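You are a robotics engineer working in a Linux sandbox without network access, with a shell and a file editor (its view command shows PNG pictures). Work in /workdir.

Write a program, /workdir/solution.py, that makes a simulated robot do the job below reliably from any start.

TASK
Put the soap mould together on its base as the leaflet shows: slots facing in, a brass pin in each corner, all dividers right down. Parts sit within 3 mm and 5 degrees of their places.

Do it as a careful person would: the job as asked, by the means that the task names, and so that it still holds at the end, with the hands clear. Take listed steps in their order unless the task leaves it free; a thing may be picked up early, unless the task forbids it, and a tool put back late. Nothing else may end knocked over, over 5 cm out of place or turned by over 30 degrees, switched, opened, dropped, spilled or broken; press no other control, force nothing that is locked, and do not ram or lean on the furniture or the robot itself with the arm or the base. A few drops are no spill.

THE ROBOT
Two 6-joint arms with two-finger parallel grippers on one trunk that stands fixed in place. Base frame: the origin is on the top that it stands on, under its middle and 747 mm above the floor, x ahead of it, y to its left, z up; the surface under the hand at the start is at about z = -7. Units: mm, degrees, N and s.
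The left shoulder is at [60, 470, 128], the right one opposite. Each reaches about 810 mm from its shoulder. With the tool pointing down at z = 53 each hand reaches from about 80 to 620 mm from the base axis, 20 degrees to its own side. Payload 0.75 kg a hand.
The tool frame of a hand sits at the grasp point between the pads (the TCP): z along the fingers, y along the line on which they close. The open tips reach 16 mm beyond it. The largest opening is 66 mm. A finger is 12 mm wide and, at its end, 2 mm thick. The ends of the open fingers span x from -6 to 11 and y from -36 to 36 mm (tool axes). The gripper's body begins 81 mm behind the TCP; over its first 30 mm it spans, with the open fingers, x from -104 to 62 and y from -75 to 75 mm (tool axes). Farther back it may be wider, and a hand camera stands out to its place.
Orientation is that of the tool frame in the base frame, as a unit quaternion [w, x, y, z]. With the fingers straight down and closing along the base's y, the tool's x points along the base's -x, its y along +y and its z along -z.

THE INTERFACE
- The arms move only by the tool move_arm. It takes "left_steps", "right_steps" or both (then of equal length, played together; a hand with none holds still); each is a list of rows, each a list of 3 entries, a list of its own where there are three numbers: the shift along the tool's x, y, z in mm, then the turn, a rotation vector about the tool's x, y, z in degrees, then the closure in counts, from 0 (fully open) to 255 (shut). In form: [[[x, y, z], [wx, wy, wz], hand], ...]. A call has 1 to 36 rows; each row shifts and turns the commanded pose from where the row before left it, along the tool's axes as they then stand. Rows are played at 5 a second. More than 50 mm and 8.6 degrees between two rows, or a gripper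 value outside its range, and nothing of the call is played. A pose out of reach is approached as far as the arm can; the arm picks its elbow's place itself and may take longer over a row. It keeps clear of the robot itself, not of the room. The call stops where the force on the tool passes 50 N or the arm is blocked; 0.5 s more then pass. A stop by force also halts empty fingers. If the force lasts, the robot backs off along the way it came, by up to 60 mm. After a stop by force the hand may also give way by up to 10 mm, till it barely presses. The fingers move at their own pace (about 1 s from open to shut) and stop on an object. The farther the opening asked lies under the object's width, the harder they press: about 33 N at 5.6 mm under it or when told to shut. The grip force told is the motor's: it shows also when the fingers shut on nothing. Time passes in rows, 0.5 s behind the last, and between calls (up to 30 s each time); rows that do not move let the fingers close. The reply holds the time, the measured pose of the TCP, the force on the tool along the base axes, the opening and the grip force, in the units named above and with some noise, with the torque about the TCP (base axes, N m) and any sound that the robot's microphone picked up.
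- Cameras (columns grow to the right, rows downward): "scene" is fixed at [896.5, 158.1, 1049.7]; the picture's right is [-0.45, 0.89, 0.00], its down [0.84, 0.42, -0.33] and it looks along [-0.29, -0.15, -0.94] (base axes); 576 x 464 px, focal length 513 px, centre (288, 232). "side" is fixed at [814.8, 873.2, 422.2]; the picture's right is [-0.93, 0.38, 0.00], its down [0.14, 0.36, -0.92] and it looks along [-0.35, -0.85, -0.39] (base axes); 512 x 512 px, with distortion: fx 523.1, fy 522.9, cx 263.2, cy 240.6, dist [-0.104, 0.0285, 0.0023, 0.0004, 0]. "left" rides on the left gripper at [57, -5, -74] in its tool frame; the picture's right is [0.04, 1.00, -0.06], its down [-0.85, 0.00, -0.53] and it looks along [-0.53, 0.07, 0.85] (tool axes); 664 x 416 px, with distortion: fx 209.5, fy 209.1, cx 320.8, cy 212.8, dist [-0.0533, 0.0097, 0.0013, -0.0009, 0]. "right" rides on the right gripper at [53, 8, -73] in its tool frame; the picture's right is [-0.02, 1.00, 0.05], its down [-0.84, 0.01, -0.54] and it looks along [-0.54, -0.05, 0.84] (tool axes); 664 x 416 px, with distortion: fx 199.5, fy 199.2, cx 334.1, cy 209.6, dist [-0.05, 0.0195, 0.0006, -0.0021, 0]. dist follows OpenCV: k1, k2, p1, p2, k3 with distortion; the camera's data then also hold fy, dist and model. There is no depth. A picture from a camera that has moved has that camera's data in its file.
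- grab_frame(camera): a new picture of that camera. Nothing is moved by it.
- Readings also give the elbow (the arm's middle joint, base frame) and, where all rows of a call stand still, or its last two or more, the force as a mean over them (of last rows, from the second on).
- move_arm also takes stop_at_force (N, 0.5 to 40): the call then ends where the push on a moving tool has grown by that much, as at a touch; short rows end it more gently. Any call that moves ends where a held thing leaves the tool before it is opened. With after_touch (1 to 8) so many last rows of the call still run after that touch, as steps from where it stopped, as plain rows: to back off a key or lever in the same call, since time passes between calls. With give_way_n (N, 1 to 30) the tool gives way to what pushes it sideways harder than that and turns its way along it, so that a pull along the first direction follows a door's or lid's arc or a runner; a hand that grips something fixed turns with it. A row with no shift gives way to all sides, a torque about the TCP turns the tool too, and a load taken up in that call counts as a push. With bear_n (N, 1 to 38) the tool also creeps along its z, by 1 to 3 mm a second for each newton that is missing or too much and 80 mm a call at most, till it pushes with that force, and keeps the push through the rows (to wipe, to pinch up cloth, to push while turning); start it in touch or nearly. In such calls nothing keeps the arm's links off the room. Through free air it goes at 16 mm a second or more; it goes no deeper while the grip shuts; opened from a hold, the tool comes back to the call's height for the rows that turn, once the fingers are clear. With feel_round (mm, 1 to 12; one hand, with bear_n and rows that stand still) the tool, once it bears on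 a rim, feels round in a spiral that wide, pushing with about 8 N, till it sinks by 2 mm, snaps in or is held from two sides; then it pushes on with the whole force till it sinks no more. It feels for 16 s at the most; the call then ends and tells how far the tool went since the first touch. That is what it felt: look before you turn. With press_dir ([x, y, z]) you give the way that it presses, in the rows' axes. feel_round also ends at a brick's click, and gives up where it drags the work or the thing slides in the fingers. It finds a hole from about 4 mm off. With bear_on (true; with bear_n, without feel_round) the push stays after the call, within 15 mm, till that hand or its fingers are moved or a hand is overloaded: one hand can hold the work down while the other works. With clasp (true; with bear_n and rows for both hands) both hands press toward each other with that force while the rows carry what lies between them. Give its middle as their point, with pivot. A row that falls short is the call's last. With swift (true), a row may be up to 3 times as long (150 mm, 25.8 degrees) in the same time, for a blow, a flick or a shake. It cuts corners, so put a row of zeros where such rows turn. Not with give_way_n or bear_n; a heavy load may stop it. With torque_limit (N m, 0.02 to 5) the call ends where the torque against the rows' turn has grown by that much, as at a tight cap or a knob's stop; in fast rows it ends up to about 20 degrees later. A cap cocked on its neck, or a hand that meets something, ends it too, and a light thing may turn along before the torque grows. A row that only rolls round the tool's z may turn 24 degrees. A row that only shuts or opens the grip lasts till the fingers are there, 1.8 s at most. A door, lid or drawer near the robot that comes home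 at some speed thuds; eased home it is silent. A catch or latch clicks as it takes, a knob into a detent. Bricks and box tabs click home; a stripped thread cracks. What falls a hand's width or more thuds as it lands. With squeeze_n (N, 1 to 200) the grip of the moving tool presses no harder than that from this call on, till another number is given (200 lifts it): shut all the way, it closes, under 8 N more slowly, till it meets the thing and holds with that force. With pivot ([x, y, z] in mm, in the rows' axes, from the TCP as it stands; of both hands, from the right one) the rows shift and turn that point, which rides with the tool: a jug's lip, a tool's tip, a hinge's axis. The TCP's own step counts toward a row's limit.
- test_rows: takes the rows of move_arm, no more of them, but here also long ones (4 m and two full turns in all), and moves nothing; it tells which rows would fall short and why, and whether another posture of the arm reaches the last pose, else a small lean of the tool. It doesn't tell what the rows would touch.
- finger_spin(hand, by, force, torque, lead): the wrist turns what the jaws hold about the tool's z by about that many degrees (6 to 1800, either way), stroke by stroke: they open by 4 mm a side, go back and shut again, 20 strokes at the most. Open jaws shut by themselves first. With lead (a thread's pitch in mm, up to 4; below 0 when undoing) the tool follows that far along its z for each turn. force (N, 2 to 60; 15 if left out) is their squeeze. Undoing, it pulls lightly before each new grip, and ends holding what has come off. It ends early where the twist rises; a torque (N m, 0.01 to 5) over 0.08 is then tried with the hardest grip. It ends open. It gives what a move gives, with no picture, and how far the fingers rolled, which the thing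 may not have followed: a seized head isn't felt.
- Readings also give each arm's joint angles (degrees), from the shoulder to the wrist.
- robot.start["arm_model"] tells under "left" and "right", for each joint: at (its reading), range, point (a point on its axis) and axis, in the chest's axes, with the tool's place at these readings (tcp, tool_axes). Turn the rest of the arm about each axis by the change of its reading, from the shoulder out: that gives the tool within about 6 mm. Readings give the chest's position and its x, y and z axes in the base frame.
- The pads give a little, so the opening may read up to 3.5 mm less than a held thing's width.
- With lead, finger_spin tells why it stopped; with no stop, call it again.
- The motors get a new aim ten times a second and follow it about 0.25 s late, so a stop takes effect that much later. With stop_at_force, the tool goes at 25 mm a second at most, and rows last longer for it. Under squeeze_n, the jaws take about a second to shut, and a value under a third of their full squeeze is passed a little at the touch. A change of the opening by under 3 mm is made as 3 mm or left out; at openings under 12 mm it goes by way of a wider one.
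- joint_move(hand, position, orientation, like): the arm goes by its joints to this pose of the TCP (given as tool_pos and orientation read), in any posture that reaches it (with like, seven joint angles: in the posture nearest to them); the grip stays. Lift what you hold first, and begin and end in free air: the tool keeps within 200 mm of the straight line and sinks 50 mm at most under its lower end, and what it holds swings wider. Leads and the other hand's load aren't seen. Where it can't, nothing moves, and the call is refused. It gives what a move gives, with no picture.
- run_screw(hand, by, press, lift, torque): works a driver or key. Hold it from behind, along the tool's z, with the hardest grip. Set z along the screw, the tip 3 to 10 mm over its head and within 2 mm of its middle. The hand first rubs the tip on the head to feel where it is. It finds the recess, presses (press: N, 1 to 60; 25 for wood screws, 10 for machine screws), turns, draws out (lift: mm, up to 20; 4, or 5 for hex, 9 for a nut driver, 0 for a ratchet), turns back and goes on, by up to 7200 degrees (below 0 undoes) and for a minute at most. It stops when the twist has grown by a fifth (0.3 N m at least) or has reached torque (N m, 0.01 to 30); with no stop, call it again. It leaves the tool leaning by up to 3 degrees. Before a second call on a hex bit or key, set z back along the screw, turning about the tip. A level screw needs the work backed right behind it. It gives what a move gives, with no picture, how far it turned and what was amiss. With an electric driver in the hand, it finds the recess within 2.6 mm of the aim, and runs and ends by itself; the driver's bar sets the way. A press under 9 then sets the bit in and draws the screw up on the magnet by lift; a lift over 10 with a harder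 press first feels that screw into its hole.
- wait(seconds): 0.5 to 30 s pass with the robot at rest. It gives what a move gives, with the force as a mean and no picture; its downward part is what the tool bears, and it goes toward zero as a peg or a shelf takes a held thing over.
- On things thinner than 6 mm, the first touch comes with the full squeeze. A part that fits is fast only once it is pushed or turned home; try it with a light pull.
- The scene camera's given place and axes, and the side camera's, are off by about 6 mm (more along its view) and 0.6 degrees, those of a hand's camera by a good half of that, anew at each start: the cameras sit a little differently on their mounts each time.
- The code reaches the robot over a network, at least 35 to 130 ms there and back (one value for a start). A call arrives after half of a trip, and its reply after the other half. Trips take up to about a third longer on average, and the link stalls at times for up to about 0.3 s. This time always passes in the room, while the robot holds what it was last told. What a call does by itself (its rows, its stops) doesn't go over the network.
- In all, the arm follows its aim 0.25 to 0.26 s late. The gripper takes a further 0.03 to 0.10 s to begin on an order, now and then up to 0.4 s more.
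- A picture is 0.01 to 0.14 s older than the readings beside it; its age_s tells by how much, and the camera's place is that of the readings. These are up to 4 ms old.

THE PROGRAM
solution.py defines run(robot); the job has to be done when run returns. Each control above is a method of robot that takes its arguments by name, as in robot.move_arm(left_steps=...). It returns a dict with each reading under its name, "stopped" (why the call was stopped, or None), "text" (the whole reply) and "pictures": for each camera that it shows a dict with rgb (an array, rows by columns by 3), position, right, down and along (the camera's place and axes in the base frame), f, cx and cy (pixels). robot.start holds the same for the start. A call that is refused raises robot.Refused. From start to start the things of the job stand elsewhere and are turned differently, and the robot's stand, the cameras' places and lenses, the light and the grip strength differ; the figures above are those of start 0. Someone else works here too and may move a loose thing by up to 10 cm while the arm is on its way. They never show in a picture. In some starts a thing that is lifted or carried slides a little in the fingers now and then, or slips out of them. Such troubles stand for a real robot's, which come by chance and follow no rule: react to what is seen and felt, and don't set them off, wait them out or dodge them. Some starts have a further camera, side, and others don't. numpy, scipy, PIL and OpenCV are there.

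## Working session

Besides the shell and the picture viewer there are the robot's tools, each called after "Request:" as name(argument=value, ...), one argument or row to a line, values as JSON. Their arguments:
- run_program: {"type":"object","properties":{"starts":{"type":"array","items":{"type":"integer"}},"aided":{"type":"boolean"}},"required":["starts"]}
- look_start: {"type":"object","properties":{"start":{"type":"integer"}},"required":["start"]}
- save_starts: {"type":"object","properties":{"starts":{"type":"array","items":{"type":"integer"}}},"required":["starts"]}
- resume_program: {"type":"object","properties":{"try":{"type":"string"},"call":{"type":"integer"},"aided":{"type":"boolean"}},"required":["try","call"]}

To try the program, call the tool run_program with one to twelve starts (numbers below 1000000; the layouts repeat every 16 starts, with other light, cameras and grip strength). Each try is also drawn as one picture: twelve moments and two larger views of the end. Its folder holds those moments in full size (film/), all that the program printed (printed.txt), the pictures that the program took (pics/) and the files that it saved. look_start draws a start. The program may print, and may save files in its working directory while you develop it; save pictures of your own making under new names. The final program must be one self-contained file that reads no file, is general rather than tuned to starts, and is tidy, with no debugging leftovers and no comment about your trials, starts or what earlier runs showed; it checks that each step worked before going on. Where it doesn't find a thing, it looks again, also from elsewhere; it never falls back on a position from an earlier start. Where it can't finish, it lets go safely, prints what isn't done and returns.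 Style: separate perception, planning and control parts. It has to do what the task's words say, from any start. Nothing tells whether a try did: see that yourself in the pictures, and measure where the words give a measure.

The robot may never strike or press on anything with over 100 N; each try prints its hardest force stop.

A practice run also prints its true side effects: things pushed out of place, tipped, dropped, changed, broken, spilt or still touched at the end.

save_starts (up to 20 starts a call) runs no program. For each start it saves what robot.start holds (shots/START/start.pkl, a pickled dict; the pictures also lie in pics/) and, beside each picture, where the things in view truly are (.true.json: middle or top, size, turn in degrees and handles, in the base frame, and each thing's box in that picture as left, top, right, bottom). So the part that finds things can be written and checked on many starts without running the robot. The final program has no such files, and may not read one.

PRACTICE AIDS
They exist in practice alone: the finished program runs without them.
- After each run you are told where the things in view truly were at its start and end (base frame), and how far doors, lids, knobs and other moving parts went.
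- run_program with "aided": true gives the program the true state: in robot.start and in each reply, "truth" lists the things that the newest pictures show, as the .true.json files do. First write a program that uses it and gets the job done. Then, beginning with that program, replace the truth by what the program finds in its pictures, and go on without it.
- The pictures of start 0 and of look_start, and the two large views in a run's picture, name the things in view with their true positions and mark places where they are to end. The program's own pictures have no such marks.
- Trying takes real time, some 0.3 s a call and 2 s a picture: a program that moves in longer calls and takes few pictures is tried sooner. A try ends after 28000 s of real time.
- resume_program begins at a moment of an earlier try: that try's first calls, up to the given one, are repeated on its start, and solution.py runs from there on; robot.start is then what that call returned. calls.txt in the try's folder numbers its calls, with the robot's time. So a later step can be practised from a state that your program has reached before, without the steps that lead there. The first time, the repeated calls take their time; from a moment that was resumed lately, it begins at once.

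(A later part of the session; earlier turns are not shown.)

```bash
cd /workdir && cat src/e_finding.py src/f_world.py
```

```text
# ======================================================================================================
# Perception: finding things of unknown place
# ======================================================================================================

WORKSPACE = np.array([(60.0, -760.0), (860.0, 760.0)])
TONE_SPREAD = {WOOD: (0.35, 0.25, 0.35), WHITE: (0.35, 0.22, 0.22), BLUE: (0.55, 0.35, 0.3), PAPER: (0.55, 0.3, 0.2)}


@dataclass
class Posture:
    """How a kind of thing may rest: its poses over a level spot, and the plain face that then shows."""

    kind: str
    poses: np.ndarray
    face: np.ndarray
    material: int

    def probes(self):
        """Points just inside the face's edges, points just outside, and the edge that each is on."""
        inside, outside = [], []
        for a, b, c in zip(self.face, np.roll(self.face, -1, 0), np.roll(self.face, -2, 0)):
            count = int(np.clip(length(b - a) / 14, 2, 12))
            points = a + np.outer(np.arange(count) + 0.5, b - a) / count
            points = points[np.abs(points[:, 0]) > (26 if self.kind == CROSS_DIVIDER else -1)]
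            inside.append(points + unit(c - b) * min(4, length(c - b) / 2))
            outside.append(points - unit(c - b) * 4)
        return np.vstack(inside + outside), np.repeat(np.arange(4), [len(points) for points in inside])


def postures(kind, scale):
    """The usual posture of a kind first, then the one it falls into."""
    def rectangle(x, y, z):
        return np.array([(-x, -y, z), (x, -y, z), (x, y, z), (-x, y, z)]) * scale

    both_ways = turn('z', [0, 180])
    if kind == LEAFLET:
        sheet = apply(turn('x', LEAFLET_SLOPE), [(-210, 0, 0), (210, 0, 0), (210, 297, 0), (-210, 297, 0)])
        return [Posture(kind, both_ways[:1], sheet, PAPER)]
    if kind in THICKNESS:
        x, y, z, material = {BASE: (112.5, 65.5, LINER_TOP, WHITE), WALL_BOARD: (135, 115, 0, BLUE),
                             PIN_BOARD: (125, 95, 0, BLUE)}[kind]
        poses = shift(z=THICKNESS[kind] * scale) @ both_ways[:1 + (kind == PIN_BOARD)]
        return [Posture(kind, poses, rectangle(x, y, z + THICKNESS[kind]), material)]
    x, y, z = SLABS[kind]
    material = WOOD if kind in WALLS else WHITE
    flat = shift(z=y * scale) @ both_ways @ turn('x', 90) @ shift(z=-z / 2 * scale)
    return [Posture(kind, both_ways[:1], rectangle(x, y, z), material),
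            Posture(kind, flat, rectangle(x, z / 2, 2 * y), material)]


class Scan:
    """A picture together with what the known bodies hide and explain in it."""

    def __init__(self, view, bodies):
        self.view = view
        grid = np.mgrid[1:view.size[1]:3, 1:view.size[0]:3][::-1].transpose(1, 2, 0)
        depth, _, material, _ = cast(bodies, view.eye, view.rays(grid.reshape(-1, 2)))
        self.depth, material = (cv2.resize(np.float32(a).reshape(grid.shape[:2]), view.size.tolist(),
                                           interpolation=cv2.INTER_NEAREST) for a in (depth.clip(0, 9e3), material))
        near_wood, near_pin = (cv2.dilate(np.float32(material == m), np.ones((7, 7))) for m in (WOOD, BRASS))
        self.yellow = (palette_in(view, bodies)[TABLE, 0, 2] - view.tone[..., 2] - 0.25 * near_wood) * (1 - near_pin)

    def at(self, image, points):
        """An image's values at these points, and what this picture's word counts for there."""
        pixels, distance = self.view.project(points), length(points - self.view.eye)
        shown = self.view.sees(pixels) & (lookup(self.depth, pixels) > distance - 6)
        return lookup(image, pixels), shown * np.minimum(1, 1.3 * self.view.focal[0] / distance) ** 2


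def looks_like(tones, material):
    return np.exp(-((((tones - tone(PALETTE[material, 0])) / TONE_SPREAD[material]) ** 2).sum(-1) / 4) ** 2)


def face_merit(scans, posture, spots):
    """For each spot, how much the pictures look like the face's colour within an edge all round."""
    probes, edge = posture.probes()
    points = apply(spots, probes)
    total, seen = np.zeros((2, len(spots), len(edge)))
    for scan in scans:
        (inside, outside), (weight, _) = (np.split(a, 2, 1) for a in scan.at(scan.view.tone, points))
        step = length(inside - outside) if posture.material != WHITE else (inside - outside)[..., 0]
        total += weight * looks_like(inside, posture.material) * np.clip(step / 0.25, 0, 1) ** 2
        seen += weight
    merit = total / np.maximum(seen, 0.15)
    weakest = np.minimum(merit[:, edge == 0].mean(1), merit[:, edge == 2].mean(1))
    overall = total.sum(1) / np.maximum(seen, 0.15).sum(1)
    return (overall + weakest) / 2 if posture.kind in SLABS else overall


def face_edges(scan, posture, level):
    """The straight edges, laid on a level, that have the face's colour on their left."""
    ends = scan.view.on_level(scan.view.segments, level).reshape(-1, 2, 3)
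    ends = ends[((ends[..., :2] > WORKSPACE[0]) & (ends[..., :2] < WORKSPACE[1])).all((1, 2))]
    ends = np.vstack([ends, ends[:, ::-1]])
    tones, weight = scan.at(scan.view.tone, ends.mean(1) + 2.5 * np.cross(UP, unit(ends[:, 1] - ends[:, 0])))
    worth = looks_like(tones, posture.material) * np.sqrt(weight) * np.minimum(length(ends[:, 1] - ends[:, 0]), 50)
    return ends[np.argsort(-worth)[:min(100, np.sum(worth > 8))]]


def face_spots(scans, posture, level, count):
    """The likeliest spots for a face, grown from the straight edges in the pictures."""
    rng = np.random.default_rng(0)
    ends = np.vstack([face_edges(scan, posture, level + posture.face[0, 2]) for scan in scans])
    x, y, _ = (ends[:, 1] - ends[:, 0]).T
    spots = []
    for k in range(1 if posture.kind == LEAFLET or posture.kind in SLABS else 2):
        for share in (0, 0.5, 1):
            anchor = posture.face[k] + share * (posture.face[k + 1] - posture.face[k])
            spots.append(move(ends[:, 0] + share * (ends[:, 1] - ends[:, 0]))
                         @ turn('z', np.degrees(np.arctan2(y, x)) - 90 * k) @ move(-anchor))
    spots = np.concatenate(spots)
    if not len(spots):
        return []
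    spots = spots[distinct(spots, face_merit(scans, posture, spots), 5 * count + 10, 8)]
    for spread in ((30, 2, 1.5), (12, 3, 1.5), (5, 1.2, 0.8), (2, 0.6, 0.4)):
        x, y, yaw = (rng.normal(size=(50, 3)) * spread * (rng.random((50, 3)) < 0.6) * (np.arange(50) > 0)[:, None]).T
        trials = spots[:, None] @ shift(x, y) @ turn('z', yaw)
        merit = face_merit(scans, posture, trials.reshape(-1, 4, 4)).reshape(len(spots), -1)
        spots = trials[np.arange(len(spots)), merit.argmax(1)]
    return [(merit[k].max(), spots[k]) for k in distinct(spots, merit.max(1), count, 12)]


def distinct(spots, merit, count, gap):
    """The indices of the best spots that do not lie on one another."""
    merit, chosen = merit.copy(), []
    while len(chosen) < count and merit.max() >= 0:
        chosen.append(merit.argmax())
        relative = inverse(spots[chosen[-1]]) @ spots
        near = (np.abs(relative[:, :2, 3]) < (4 * gap, gap)).all(1)
        merit[near & (np.abs(wrap(heading(relative), 180)) < gap)] = -1
    return chosen


def rough_scale(views, table):
    """The size of the parts, going by the base's white liner."""
    scales, scans = np.arange(0.9, 1.11, 0.025), [Scan(view, []) for view in views]
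    merits = [sum(merit for merit, _ in face_spots(scans, postures(BASE, k)[0], table, 1)) for k in scales]
    return scales[np.argmax(merits)]


def pin_poses(scans, world, count):
    """The likeliest poses for pins: a yellow blob in all pictures, with a yellow streak from it."""
    grid = np.stack(np.meshgrid(*(np.arange(a, b, 4.0) for a, b in WORKSPACE.T), [0.0], indexing='ij'), -1)[:, :, 0]
    levels = world.table + world.scale * np.array([9, 21, 33, 45, 57, 69, 78, 87])
    total, seen = np.zeros((2, len(levels)) + grid.shape[:2], np.float32)
    for scan, (k, level) in itertools.product(scans, enumerate(levels)):
        yellow, weight = scan.at(scan.yellow, grid + level * UP)
        core = cv2.morphologyEx(yellow.clip(0), cv2.MORPH_OPEN, np.ones((3, 3)))
        blob = cv2.blur(cv2.morphologyEx(core, cv2.MORPH_TOPHAT, np.ones((9, 9))), (3, 3))
        total[k] += weight * np.tanh(blob / 0.35) ** 2
        seen[k] += weight
    merit, poses = total / (seen + 0.4), []
    for _ in range(count):
        k, i, j = np.unravel_index(merit.argmax(), merit.shape)
        merit[max(k - 2, 0):k + 3, max(i - 4, 0):i + 5, max(j - 4, 0):j + 5] = 0
        poses.append(pin_near(scans, world, grid[i, j] + levels[k] * UP))
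    return poses


def pin_near(scans, world, head):
    """The merit of a pin with its head near a point, and its poses: the best suited and the upright one."""
    rng = np.random.default_rng(0)
    heads, axes = np.tile(head, (600, 1)), unit(rng.normal(size=(600, 3)))
    behind = np.array([-4, 0, 4, 14, 22, 30, 38, 46, 56]) * world.scale
    across = np.where(behind < 5, [[-14], [-5], [5], [14]], [[-7], [-0.5], [0.5], [7]]) * world.scale
    for spread in (4.0, 3.0, 3.0, 2.0, 1.0, 0.5):
        line = heads[:, None] - behind[:, None] * axes[:, None]
        total, seen = np.zeros((2,) + line.shape[:2])
        for scan in scans:
            side = unit(np.cross(axes, heads - scan.view.eye))
            yellow, weight = scan.at(scan.yellow, line[:, None] + across[..., None] * side[:, None, None])
            ridge = yellow[:, 1:3].min(1) - np.maximum(yellow[:, ::3].max(1), -0.4 * (behind > 5))
            total += weight[:, 1:3].min(1) * np.tanh(np.maximum(ridge, 0) / 0.3) ** 2
            seen += weight[:, 1:3].min(1)
        merit = ((total + 0.08) / (seen + 0.3)).mean(1) * (line[:, -1, 2] > world.table - 2)
        best = np.repeat(np.argsort(-merit * (heads[:, 2] > world.table + 5))[:15], 20)
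        jitter = rng.normal(size=(2, 300, 3)) * spread * (np.arange(300) > 0)[:, None]
        heads, axes = heads[best] + jitter[0], unit(axes[best] + jitter[1] / 35)
    return merit.max(), move(heads[0]) @ [align(UP, axes[0]), np.eye(4)] @ shift(z=-HEAD_MIDDLE * world.scale)


def exposure(view, points, bodies):
    """The share of these points that a camera has in free sight."""
    depth = cast(bodies, view.eye, unit(points - view.eye))[0]
    return np.mean(view.sees(view.project(points)) & (depth > length(points - view.eye) - 4))


def best_views(views, bodies, body, count):
    """The views that show most of a body."""
    points = apply(body.pose, body.shape.edge_points[0][::12])
    sizes = [exposure(view, points, bodies) * view.focal[0] / length(body.centre - view.eye) for view in views]
    return [views[k] for k in np.argsort(sizes)[::-1][:count] if sizes[k] > 0.05]


def evidence(outlines, body):
    """How well the pictures bear out a body's edges, from 0 to 1; its weakest stretch counts extra."""
    support = np.concatenate([o.support()[o.of(body)] for o in outlines] + [[]])
    if len(support) < 8:
        return 0.0
    local = apply(inverse(body.pose), np.vstack([o.points[o.of(body)] for o in outlines]))
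    stretches = np.array_split(support[np.argsort(local[:, 2 if body.kind == PIN else 0])], 5)
    return 0.6 * support.mean() + 0.4 * min(stretch.mean() for stretch in stretches)


def relocate(draw, freedom, jumps):
    """Fits a body anew from each of several starts, and leaves it where the evidence is clearly best."""
    body = freedom.node
    home = best = body.local
    most = evidence(draw(), body) + 0.1
    for jump in jumps:
        freedom.restart(home @ freedom.offset @ from_twist(jump) @ inverse(freedom.offset))
        search(draw(), freedom)
        outlines = draw()
        refine(outlines, [freedom])
        merit = evidence(outlines, body) * min(1, sum(map(len, outlines)) / 40)
        if merit > most:
            best, most = body.local, merit
    freedom.restart(best)


def examine(views, bodies, body):
    """Fits a newly found body to the pictures and gives the evidence for it."""
    views, bodies = best_views(views, bodies, body, 5), bodies + [body]
    tilt = 0.1 if body.kind in THICKNESS else 5
    freedom = Freedom(body, (4, 4, 1.5, tilt, tilt if body.kind == PIN else tilt / 5, 2))
    for widths in ((3, 2), (1.5, 1.0, 0.8)):
        outlines = [Outline(view, bodies, [body], spacing=2.5) for view in views]
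        refine(outlines, [freedom], widths)
    return evidence(outlines, body)


def slot_side(views, bodies, wall):
    """How much more the wall's +y side shows dark slots than its other side does."""
    scale = wall.shape.high[2] / WALL_TOP
    x, k = combinations(SLOTS if wall.kind == LONG_WALL else [0], range(5))
    spots = np.c_[x, np.array([(8.3, 16), (8.3, 24), (8.3, 32), (8.3, 38), (6.2, 46.3)])[k]] * scale
    total, seen = np.zeros((2, 2))
    for view, (side, sign) in itertools.product(views, enumerate((1, -1))):
        points = apply(wall.pose, spots * (1, sign, 1) + np.outer((-9, 9, -1.5, 0, 1.5), (1, 0, 0))[:, None])
        pixels, sight = view.project(points), (points - view.eye).reshape(-1, 3)
        free = (cast(bodies, view.eye, unit(sight))[0] > length(sight) - 0.3).reshape(5, -1)
        weight = (free & view.sees(pixels)).all(0) * np.minimum(length(pixels[1] - pixels[0]) / 18, 1) ** 2
        light = lookup(view.tone, pixels)[..., 0]
        total[side] += weight @ np.tanh((light[:2].min(0) - light[2:].min(0)) / 0.25).clip(0)
        seen[side] += weight.sum()
    return -np.diff((total + 0.3) / (seen + 1))[0]


def intrudes(body, bodies):
    """Whether a body lies where another one is known to be."""
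    points = apply(body.pose, body.shape.edge_points[0][::10])
    for other in bodies:
        gaps = other.shape.distance(apply(inverse(other.pose), points))
        same_sort = (other.kind in THICKNESS) == (body.kind in THICKNESS)
        if np.mean(gaps < -4) > (0.5 if body.kind == PIN else 0.1) or (same_sort and np.mean(gaps < 2.5) > 0.3):
            return True
    return False


def find(kind, count, views, world, fallen=False):
    """Up to so many further things of a kind, which are added to the world."""
    scans = [Scan(view, world.bodies) for view in views]
    if kind == PIN:
        guesses = [(1, [board.pose @ move(spot * world.scale)]) for board in world.of_kind(PIN_BOARD)
                   for spot in PIN_STOCK] + pin_poses(scans, world, 14)
    else:
        posture = postures(kind, world.scale)[fallen]
        levels = [0] if kind in THICKNESS else [0, THICKNESS[PIN_BOARD], THICKNESS[BASE] + LINER_TOP]
        guesses = [(merit, spot @ posture.poses) for level in levels
                   for merit, spot in face_spots(scans, posture, world.table + level * world.scale, 12)]
    found, failures, needed = [], 0, 0.25 if kind in THICKNESS else 0.33 if kind in WALLS else 0.42
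    for merit, poses in sorted(guesses, key=lambda guess: -guess[0]):
        if len(found) == count or failures > 12 or merit < 0.12:
            break
        rivals = [Node(kind, pose, world.shapes[kind]) for pose in poses]
        rivals = [rival for rival in rivals if not intrudes(rival, world.bodies)]
        if rivals:
            scores = [examine(views, world.bodies, rival) for rival in rivals]
            body = rivals[int(np.argmax(scores))]
            if max(scores) > needed and not intrudes(body, world.bodies):
                backward = kind in WALLS and slot_side(views, world.bodies + [body], body) < 0
                found.append(world.add(kind, body.pose @ turn('z', 180 * backward)))
            else:
                failures += 1
    return found

# ======================================================================================================
# Perception: what is where
# ======================================================================================================


class Body(Node):
    """A thing on the table, with the tool poses at which picking it up has failed."""

    def __init__(self, kind, pose, shape):
        super().__init__(kind, pose, shape)
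        self.failed_picks = []


Misfit = namedtuple('Misfit', 'beside above turned')


class Seat:
    """The place of one part on the base."""

    def __init__(self, world, kind, place):
        self.world, self.kind, self.place = world, kind, place

    @property
    def local(self):
        return move(np.multiply(self.place[:3], self.world.scale)) @ turn('z', self.place[3])

    @property
    def pose(self):
        return self.world.base.pose @ self.local

    @property
    def ends(self):
        """Two points at the far ends of the part, in its frame."""
        half = SLABS[self.kind][0] if self.kind in SLABS else 0
        return np.array([(-half, 0, 20), (half, 0, 20 if half else PIN_TOP)]) * self.world.scale

    def relative(self, body):
        """A part's pose in the seat's frame, leaving out the turns that make no difference."""
        pose = inverse(self.pose) @ body.pose
        period = 360 if self.kind in WALLS else 180 if self.kind in DIVIDERS else 0.01
        return pose @ turn('z', wrap(heading(pose), period) - heading(pose))

    def misfit(self, body):
        """How far a part's worse end is beside and above its place, and how far the part is turned."""
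        pose = self.relative(body)
        offsets = apply(pose, self.ends) - self.ends
        return Misfit(length(offsets[:, :2]).max(), offsets[:, 2].max(), length(to_twist(pose)[3:]))

    @property
    def occupant(self):
        """The part that has entered this seat, whether it is right down or not."""
        for body in self.world.of_kind(self.kind):
            beside, above, turned = self.misfit(body)
            if body.parent in (None, self.world.base) and beside < 6 and above < ENTRY[self.kind] - 3 and turned < 10:
                return body
        return None

    def mating_pose(self):
        """The seat's pose, shifted along with the parts that guide into it."""
        guides = [seat for seat in self.world.seats if seat.kind == GUIDE[self.kind] and seat.occupant]
        if not guides:
            return self.pose
        ends = self.ends * (1, 1, 0) + ENTRY[self.kind] * self.world.scale * UP
        moved = []
        for end in apply(self.pose, ends):
            guide = min(guides, key=lambda seat: length(seat.pose[:3, 3] - end))
            moved.append(apply(inverse(self.pose) @ guide.occupant.pose @ inverse(guide.pose), end))
        x, y, _ = moved[1] - moved[0]
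        return self.pose @ shift(*np.mean(moved, 0)[:2]) @ turn('z', np.degrees(np.arctan2(y, x)))


class World:
    """All that is known about the things on the table."""

    def __init__(self):
        self.table, self.scale, self.shapes = -6.0, 1.0, make_shapes(1.0)
        self.bodies = []
        self.seats = [Seat(self, kind, place) for kind, places in SEATS.items() for place in places]

    def add(self, kind, pose):
        self.bodies.append(Body(kind, pose, self.shapes[kind]))
        return self.bodies[-1]

    def of_kind(self, *kinds):
        return [body for body in self.bodies if body.kind in kinds]

    @property
    def base(self):
        return self.of_kind(BASE)[0]

    @property
    def stands(self):
        return self.of_kind(BASE, WALL_BOARD, PIN_BOARD)

    @property
    def mould(self):
        return [self.base] + [part for seat in self.seats if (part := seat.occupant)]

    def free_seats(self, kind):
        return [seat for seat in self.seats if seat.kind == kind and not seat.occupant]

    def missing(self, kind):
        return len(SEATS[kind]) - len(self.of_kind(kind))

    def loose(self, *kinds):
        mould = self.mould
        return [body for body in self.of_kind(*kinds) if body not in mould]

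    def resize(self, scale):
        self.scale, self.shapes = scale, make_shapes(scale)
        for body in self.bodies:
            body.shape = self.shapes[body.kind]
```

```bash
cd /workdir && cat src/f_world2.py src/g_planning.py
```

```text
ARM_SPREAD = np.array([1.8, 1.8, 1.8, 0.4, 0.4, 0.4])
GRIP_SPREAD = np.array([1.5, 0.4, 1.5, 1.0, 2.5, 0.7])
GUIDE_SPREAD = np.array([0.5, 0.5, 0.2, 0.7, 0.1, 0.2])
SLIP_SPREAD = np.array([4.0, 0.4, 4.0, 1.0, 5.0, 0.7])
SLIPS = np.outer([0, 10, -10, 20, -20, 32, -32, 45, -45], [0, 0, 0, 0, 1, 0])


def on_table(body, shift_spread, turn_spread, tilt_spread=0.01):
    """The freedom of a thing that rests on something level."""
    rise_spread = 0.01 + 0.4 * tilt_spread
    return Freedom(body, (shift_spread, shift_spread, rise_spread, tilt_spread, tilt_spread, turn_spread),
                   move(body.centre))


def in_grip(arm, factor=1.0):
    return Freedom(arm.load, GRIP_SPREAD * factor, arm.tool.pose @ move(PAD))


def in_seat(part):
    """The freedom of a part deep in its seat. Of a pin only the head shows, but its hole keeps it upright."""
    if part.kind != PIN:
        return Freedom(part, (1, 0.7, 1.5, 1, 1.5, 0.7))
    head = move(apply(part.pose, part.shape.high * UP * HEAD_MIDDLE / PIN_TOP))
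    part.pose = head @ align(part.pose[:3, 2], UP) @ inverse(head) @ part.pose
    return Freedom(part, (1, 1, 1.5, 0.1, 0.1, 0.1), head)


class Eyes:
    """Takes pictures and brings the world's model into line with them."""

    def __init__(self, robot, world, arms):
        self.robot, self.world, self.arms = robot, world, arms
        self.overhead = Node('camera', camera_pose(robot.start['pictures']['scene']))

    def picture(self, camera):
        return self.robot.grab_frame(camera=camera)['pictures'][camera]

    def scene(self):
        return View(self.picture('scene'), self.overhead)

    def of(self, arm):
        return HandView(self.picture(arm.side), arm)

    def outlines(self, views, wanted):
        return [Outline(view, self.world.bodies + [arm.tool for arm in self.arms if arm is not view.arm], wanted, 3)
                for view in views]

    def watch(self, arms, anchors, subject, others=(), arrived=False):
        """Places the hands by the anchors and fits the freedoms; gives the evidence for subject and anchors."""
        def fit():
            for widths in ((2.5, 1.8), (1.2, 0.9, 0.7)):
                drawn = self.outlines(views, anchors + [body])
                refine(drawn, [subject, *roots, *others], widths)
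            return drawn

        body, views = subject.node, [self.of(arm) for arm in arms]
        roots = [Freedom(arm.root, ARM_SPREAD * (1 if arrived else 0.4), arm.tool.pose) for arm in arms]
        if arrived:
            for outline, root in zip(self.outlines(views, anchors), roots):
                search([outline], root, 16)
                refine([outline], [root], (2, 1.5))
        search(self.outlines(views, [body]), subject, 20)
        outlines = fit()
        if body.parent in [arm.tool for arm in self.arms] and evidence(outlines, body) < 0.42:
            slip = Freedom(body, SLIP_SPREAD, body.parent.pose @ move(PAD))
            relocate(lambda: self.outlines(views, [body]), slip, SLIPS)
            subject.restart(body.local)
            outlines = fit()
        anchored = [o.support()[np.isin(o.owner, [o.bodies.index(body) for body in anchors])] for o in outlines]
        return evidence(outlines, body), np.concatenate(anchored + [[0]]).mean()

    def register(self, view):
        """Places one picture's camera by the known things in it."""
        camera = Freedom(view.camera, ARM_SPREAD)
        refine([Outline(view, self.world.bodies, self.world.stands + self.world.of_kind(*SLABS))], [camera],
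               (3, 2, 1.5, 1))

    def review(self, views):
        """Checks the known parts against new pictures, forgets those that are gone and looks for what is missing."""
        world = self.world
        for part in world.of_kind(*SEATS):
            rest = [body for body in world.bodies if body is not part]
            close = [view for view in best_views(views, rest, part, 5) if length(view.eye - part.centre) < 450]
            if close and examine(views, rest, part) < 0.36:
                world.bodies.remove(part)
        self.find_missing(views)

    def find_missing(self, views):
        for fallen, kind in [*itertools.product((False, True), SLABS), (False, PIN)]:
            if self.world.missing(kind):
                find(kind, self.world.missing(kind), views, self.world, fallen)

# ======================================================================================================
# Planning: reach, obstacles, routes and viewpoints
# ======================================================================================================

JOINT_RANGE = np.array([(-150, 150), (-90, 64), (33, 165), (-165, 165), (13, 120), (-168, 168)])


def strain(joints):
    """Zero for an easy posture, rising toward the joints' limits and infinite beyond them."""
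    room = np.minimum(joints - JOINT_RANGE[:, 0], JOINT_RANGE[:, 1] - joints)
    return np.where((room < 0).any(-1), np.inf, (np.clip(1 - room / 12, 0, 1) ** 2).sum(-1))


def reach(arm, tools, lift):
    """The strain of working at these tool poses and of rising straight from them."""
    low, high = arm.linkage.joints(tools), arm.linkage.joints(shift(z=lift) @ tools)
    return np.where(np.abs(high - low).max(-1) < 50, (strain(low) + strain(high)) / 2, np.inf)


@cache
def hand_points(width):
    """Points on a hand: dense ones on the fingers, sparse ones on the rest."""
    fingers = whole_fingers(width)
    fine, coarse = skin(fingers, 3.0), skin(fingers, 7.0)
    return np.vstack([fine[fine[:, 2] > -14], coarse[coarse[:, 2] <= -14]]), skin(palm_solids(), 16.0)


def arm_points(arm, joints):
    """Points under and beside the forearm and the upper arm."""
    places = np.stack([f[..., :3, 3] for f in arm.linkage.frames(joints)[1:4]], -2)
    line = np.concatenate(np.linspace(places[..., :2, :], places[..., 1:, :], 12)[3:], -2)
    return np.concatenate([line + (x, y, -35) for x, y in ((0, 0), (35, 0), (-35, 0), (0, 35), (0, -35))], -2)


def slices(corners, count):
    """A solid cut across into so many."""
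    return [np.vstack(pair) for pair in itertools.pairwise(np.linspace(*np.split(corners, 2), count + 1))]


class Terrain:
    """How high the obstacles reach over each square millimetre of the table."""

    CORNER, SIZE = np.array([-50, -800]), np.array([950, 1600])
    TRUNK = Node('trunk', np.eye(4), Shape([box((-60, 40), (-200, 200), (0, 900), BLACK)]))

    def __init__(self, table, bodies):
        self.table = table
        self.maps = {0: np.full(self.SIZE[::-1], table, np.float32)}
        solids = [piece for body in (self.TRUNK, *bodies) for corners in body.shape.solids
                  for piece in slices(apply(body.pose, corners), 6 if body.kind == PIN else 1)]
        for corners in sorted(solids, key=lambda c: c[:, 2].max()):
            outline = cv2.convexHull(((corners[:, :2] - self.CORNER) * 16).astype(np.int32))
            cv2.fillConvexPoly(self.maps[0], outline, float(max(corners[:, 2].max(), table)), shift=4)

    def headroom(self, points, margin):
        """The least height of each set of points over the obstacles within a margin of them."""
        if margin not in self.maps:
            disc = cv2.getStructuringElement(cv2.MORPH_ELLIPSE, (2 * margin + 1, 2 * margin + 1))
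            self.maps[margin] = cv2.dilate(self.maps[0], disc)
        cells = np.clip(points[..., :2] - self.CORNER + 0.5, 0, self.SIZE - 1).astype(int)
        return (points[..., 2] - self.maps[margin][cells[..., 1], cells[..., 0]]).min(-1)

    def crowding(self, tools, width, opening):
        """Zero where a hand has room to come down and shut, more where it is tight, infinite where not."""
        fingers, palm = (apply(tools, points) for points in hand_points(round(opening)))
        shut = apply(tools, fingertip_shape(round(width + 2)).corners)
        touching = np.maximum(-self.headroom(fingers, 0), 0)
        blocked = (touching > 3.5) | (self.headroom(shut, 0) < -0.7) | (self.headroom(palm, 7) < 4)
        tight = (touching / 4 + sum(0.4 * (self.headroom(fingers, margin) < -2) for margin in (1, 2, 4))
                 + 0.5 * (self.headroom(palm, 15) < 12))
        return np.where(blocked, np.inf, tight)


def surroundings(world, *ignored):
    return Terrain(world.table, [body for body in world.bodies if body not in ignored])


def swept_points(arm, joints):
    """Points on the arm, its hand and what it holds."""
    points = [p[::3] for p in hand_points(FULL_OPENING)] + [hand_points(0)[0][::9]]
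    if arm.load is not None:
        points.append(apply(arm.load.local, arm.load.shape.edge_points[0][::8]))
    return np.concatenate([apply(arm.linkage.tool(joints), np.vstack(points)), arm_points(arm, joints)], -2)


def raised(arm, joints, level):
    """The posture with hand and load above a level, drawn in as far as the arm's length requires."""
    tool = shift(z=max(0, level - swept_points(arm, joints)[:, 2].min())) @ arm.linkage.tool(joints)
    wrist = arm.linkage.wrist(tool)
    excess = max(0, length(wrist[:2]) - np.sqrt(max(595 ** 2 - wrist[2] ** 2, 0)))
    found = arm.linkage.joints(shift(*(-excess * unit(wrist[:2]))) @ tool)
    return np.clip(joints + np.clip(wrap(found - joints), -50, 50), *JOINT_RANGE.T)


def balls(arm, joints):
    """Centres and radii of balls that cover an arm and its hand."""
    frames = arm.linkage.frames(joints)
    forearm = np.moveaxis(np.linspace(frames[2][..., :3, 3], frames[3][..., :3, 3], 7), 0, -2)
    return np.concatenate([apply(frames[5], HAND_BALLS[:, :3]), forearm], -2), np.r_[HAND_BALLS[:, 3], [42] * 7]


def loaded_balls(arm, joints):
    """Balls that also cover what the hand holds."""
    centres, radii = balls(arm, joints)
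    if arm.load is None:
        return centres, radii
    load = apply(arm.linkage.tool(joints) @ arm.load.local, arm.load.shape.edge_points[0][::12])
    return np.concatenate([centres, load], -2), np.r_[radii, [4] * load.shape[-2]]


def gap(first, second):
    """The least distance between two sets of balls."""
    (a, r), (b, s) = first, second
    return (length(a[..., :, None, :] - b[..., None, :, :]) - r[:, None] - s).min((-1, -2))


def route(arm, goal, terrain, other):
    """Postures that lead to a tool pose, over all obstacles and past the other arm's balls; and the room left."""
    start, end = arm.joints, arm.linkage.joints(goal)
    best, most = None, -np.inf
    for level in (0, 120, 160, 200, 250, 310):
        a, b = (raised(arm, joints, terrain.table + level) for joints in (start, end))
        across = np.linspace(a, b, 40)
        whole = np.vstack([np.linspace(start, a, 6), across, np.linspace(b, end, 6)])
        room = min(terrain.headroom(swept_points(arm, across), 15).min(),
                   gap(loaded_balls(arm, whole), other).min() + 5)
        if room > most + 3:
            best, most = [a, b, end], room
        if room > min(25, 5 + np.abs(end - start).max()):
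            break
    return best, most


def parked(arm):
    return move(arm.linkage.shoulder) @ turn('z', 35 * arm.outward) @ shift(260, 0, 70) @ POINTING_DOWN


def viewpoints(arm, target, terrain, distances, slants, dip=22):
    """Tool poses, well clear of everything, whose camera sees a target above the fingertips."""
    distance, slant, bearing, roll = combinations(distances, slants, np.arange(0, 360, 20), np.arange(0, 360, 30))
    cameras = (move(target) @ turn('z', bearing) @ turn('y', slant) @ shift(z=distance) @ turn('z', roll)
               @ POINTING_DOWN @ turn('x', -dip))
    tools = cameras @ inverse(arm.mount)
    joints = arm.linkage.joints(tools)
    sight = np.moveaxis(np.linspace(target, cameras[:, :3, 3], 16), 0, 1)
    easy = (strain(joints) < 0.6) & (terrain.headroom(sight[:, 7:], 15) > -15)
    tools, joints = tools[easy], joints[easy]
    return tools[terrain.headroom(swept_points(arm, joints), 25) > 22]


def varied(arm, tools, traits, count):
    """So many of these poses, as unlike in their traits as can be, in a short tour."""
    chosen = [int(length(traits - np.median(traits, 0)).argmin())] if len(tools) else []
    while len(chosen) < min(count, len(tools)):
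        chosen.append(int(length(traits[:, None] - traits[chosen]).min(1).argmax()))
    return sorted(tools[chosen], key=lambda tool: arm.linkage.joints(tool)[5] * np.sign(1e-3 - arm.joints[5]))


def calibration_poses(arm, target, terrain, count):
    """Views of a target in postures that differ in every joint."""
    for distance, slants in ((235, (0, 15, 30, 42)), (320, (15, 30, 42, 52))):
        tools = viewpoints(arm, target, terrain, [distance], slants)
        if len(tools) > 6 * count:
            break
    return varied(arm, tools, arm.linkage.joints(tools) * (2, 2, 1.5, 1, 1.5, 0.5), count)


def search_poses(arm, target, terrain, count):
    """Views of a target from several sides, as steep as the arm's reach allows."""
    for distance, slants in ((220, (0, 12, 24)), (240, (12, 24, 36)), (300, (24, 36, 48)), (400, (36, 48, 58))):
        tools = viewpoints(arm, target, terrain, [distance], slants)
        if len(tools) > 12 * count:
            break
    return varied(arm, tools, np.hstack([(tools @ arm.mount)[:, :3, 3], 20 * tools[:, :3, 1]]), count)


def lookouts(watcher, worker, seat, terrain):
    """Poses, the best first, from which one hand can watch the other put its part into a seat."""
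    part = worker.load
    over = seat.pose @ shift(z=ENTRY[part.kind])
    target = apply(over, (0, 0, 12))
    tools = viewpoints(watcher, target, terrain, (150, 190, 240, 300, 380), (30, 42, 54, 66), 14)
    joints, eyes = watcher.linkage.joints(tools), (tools @ watcher.mount)[:, :3, 3]
    working = [loaded_balls(worker, worker.linkage.joints(pose @ inverse(part.local)))
               for pose in (over, seat.pose, over @ shift(z=35))]
    room = np.min([gap(balls(watcher, joints), other) for other in working], 0)
    centres, radii = (a[:len(HAND_BALLS) + 7] for a in working[0])
    sight = apply(over, seat.ends * (1, 1, 0)) - eyes[:, None]
    offsets = centres - eyes[:, None, None]
    along = np.minimum(np.sum(offsets * unit(sight)[:, :, None], -1), length(sight)[..., None])
    hidden = (length(offsets - along[..., None] * unit(sight)[:, :, None]) < radii + 8).any(-1).mean(-1)
    askew = wrap(angle_between((eyes - target)[:, :2], worker.tool.pose[:2, 1]), 180)
    costs = (length(eyes - target) / 110 + 1.6 * np.sin(np.radians(askew)) ** 2 + 3 * hidden + strain(joints)
             + ((angle_between(eyes - target, UP) - 55) / 30) ** 2 + np.abs(joints[:, 5] - watcher.joints[5]) / 400)
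    return [tools[k] for k in np.argsort(costs) if room[k] > 35]
```

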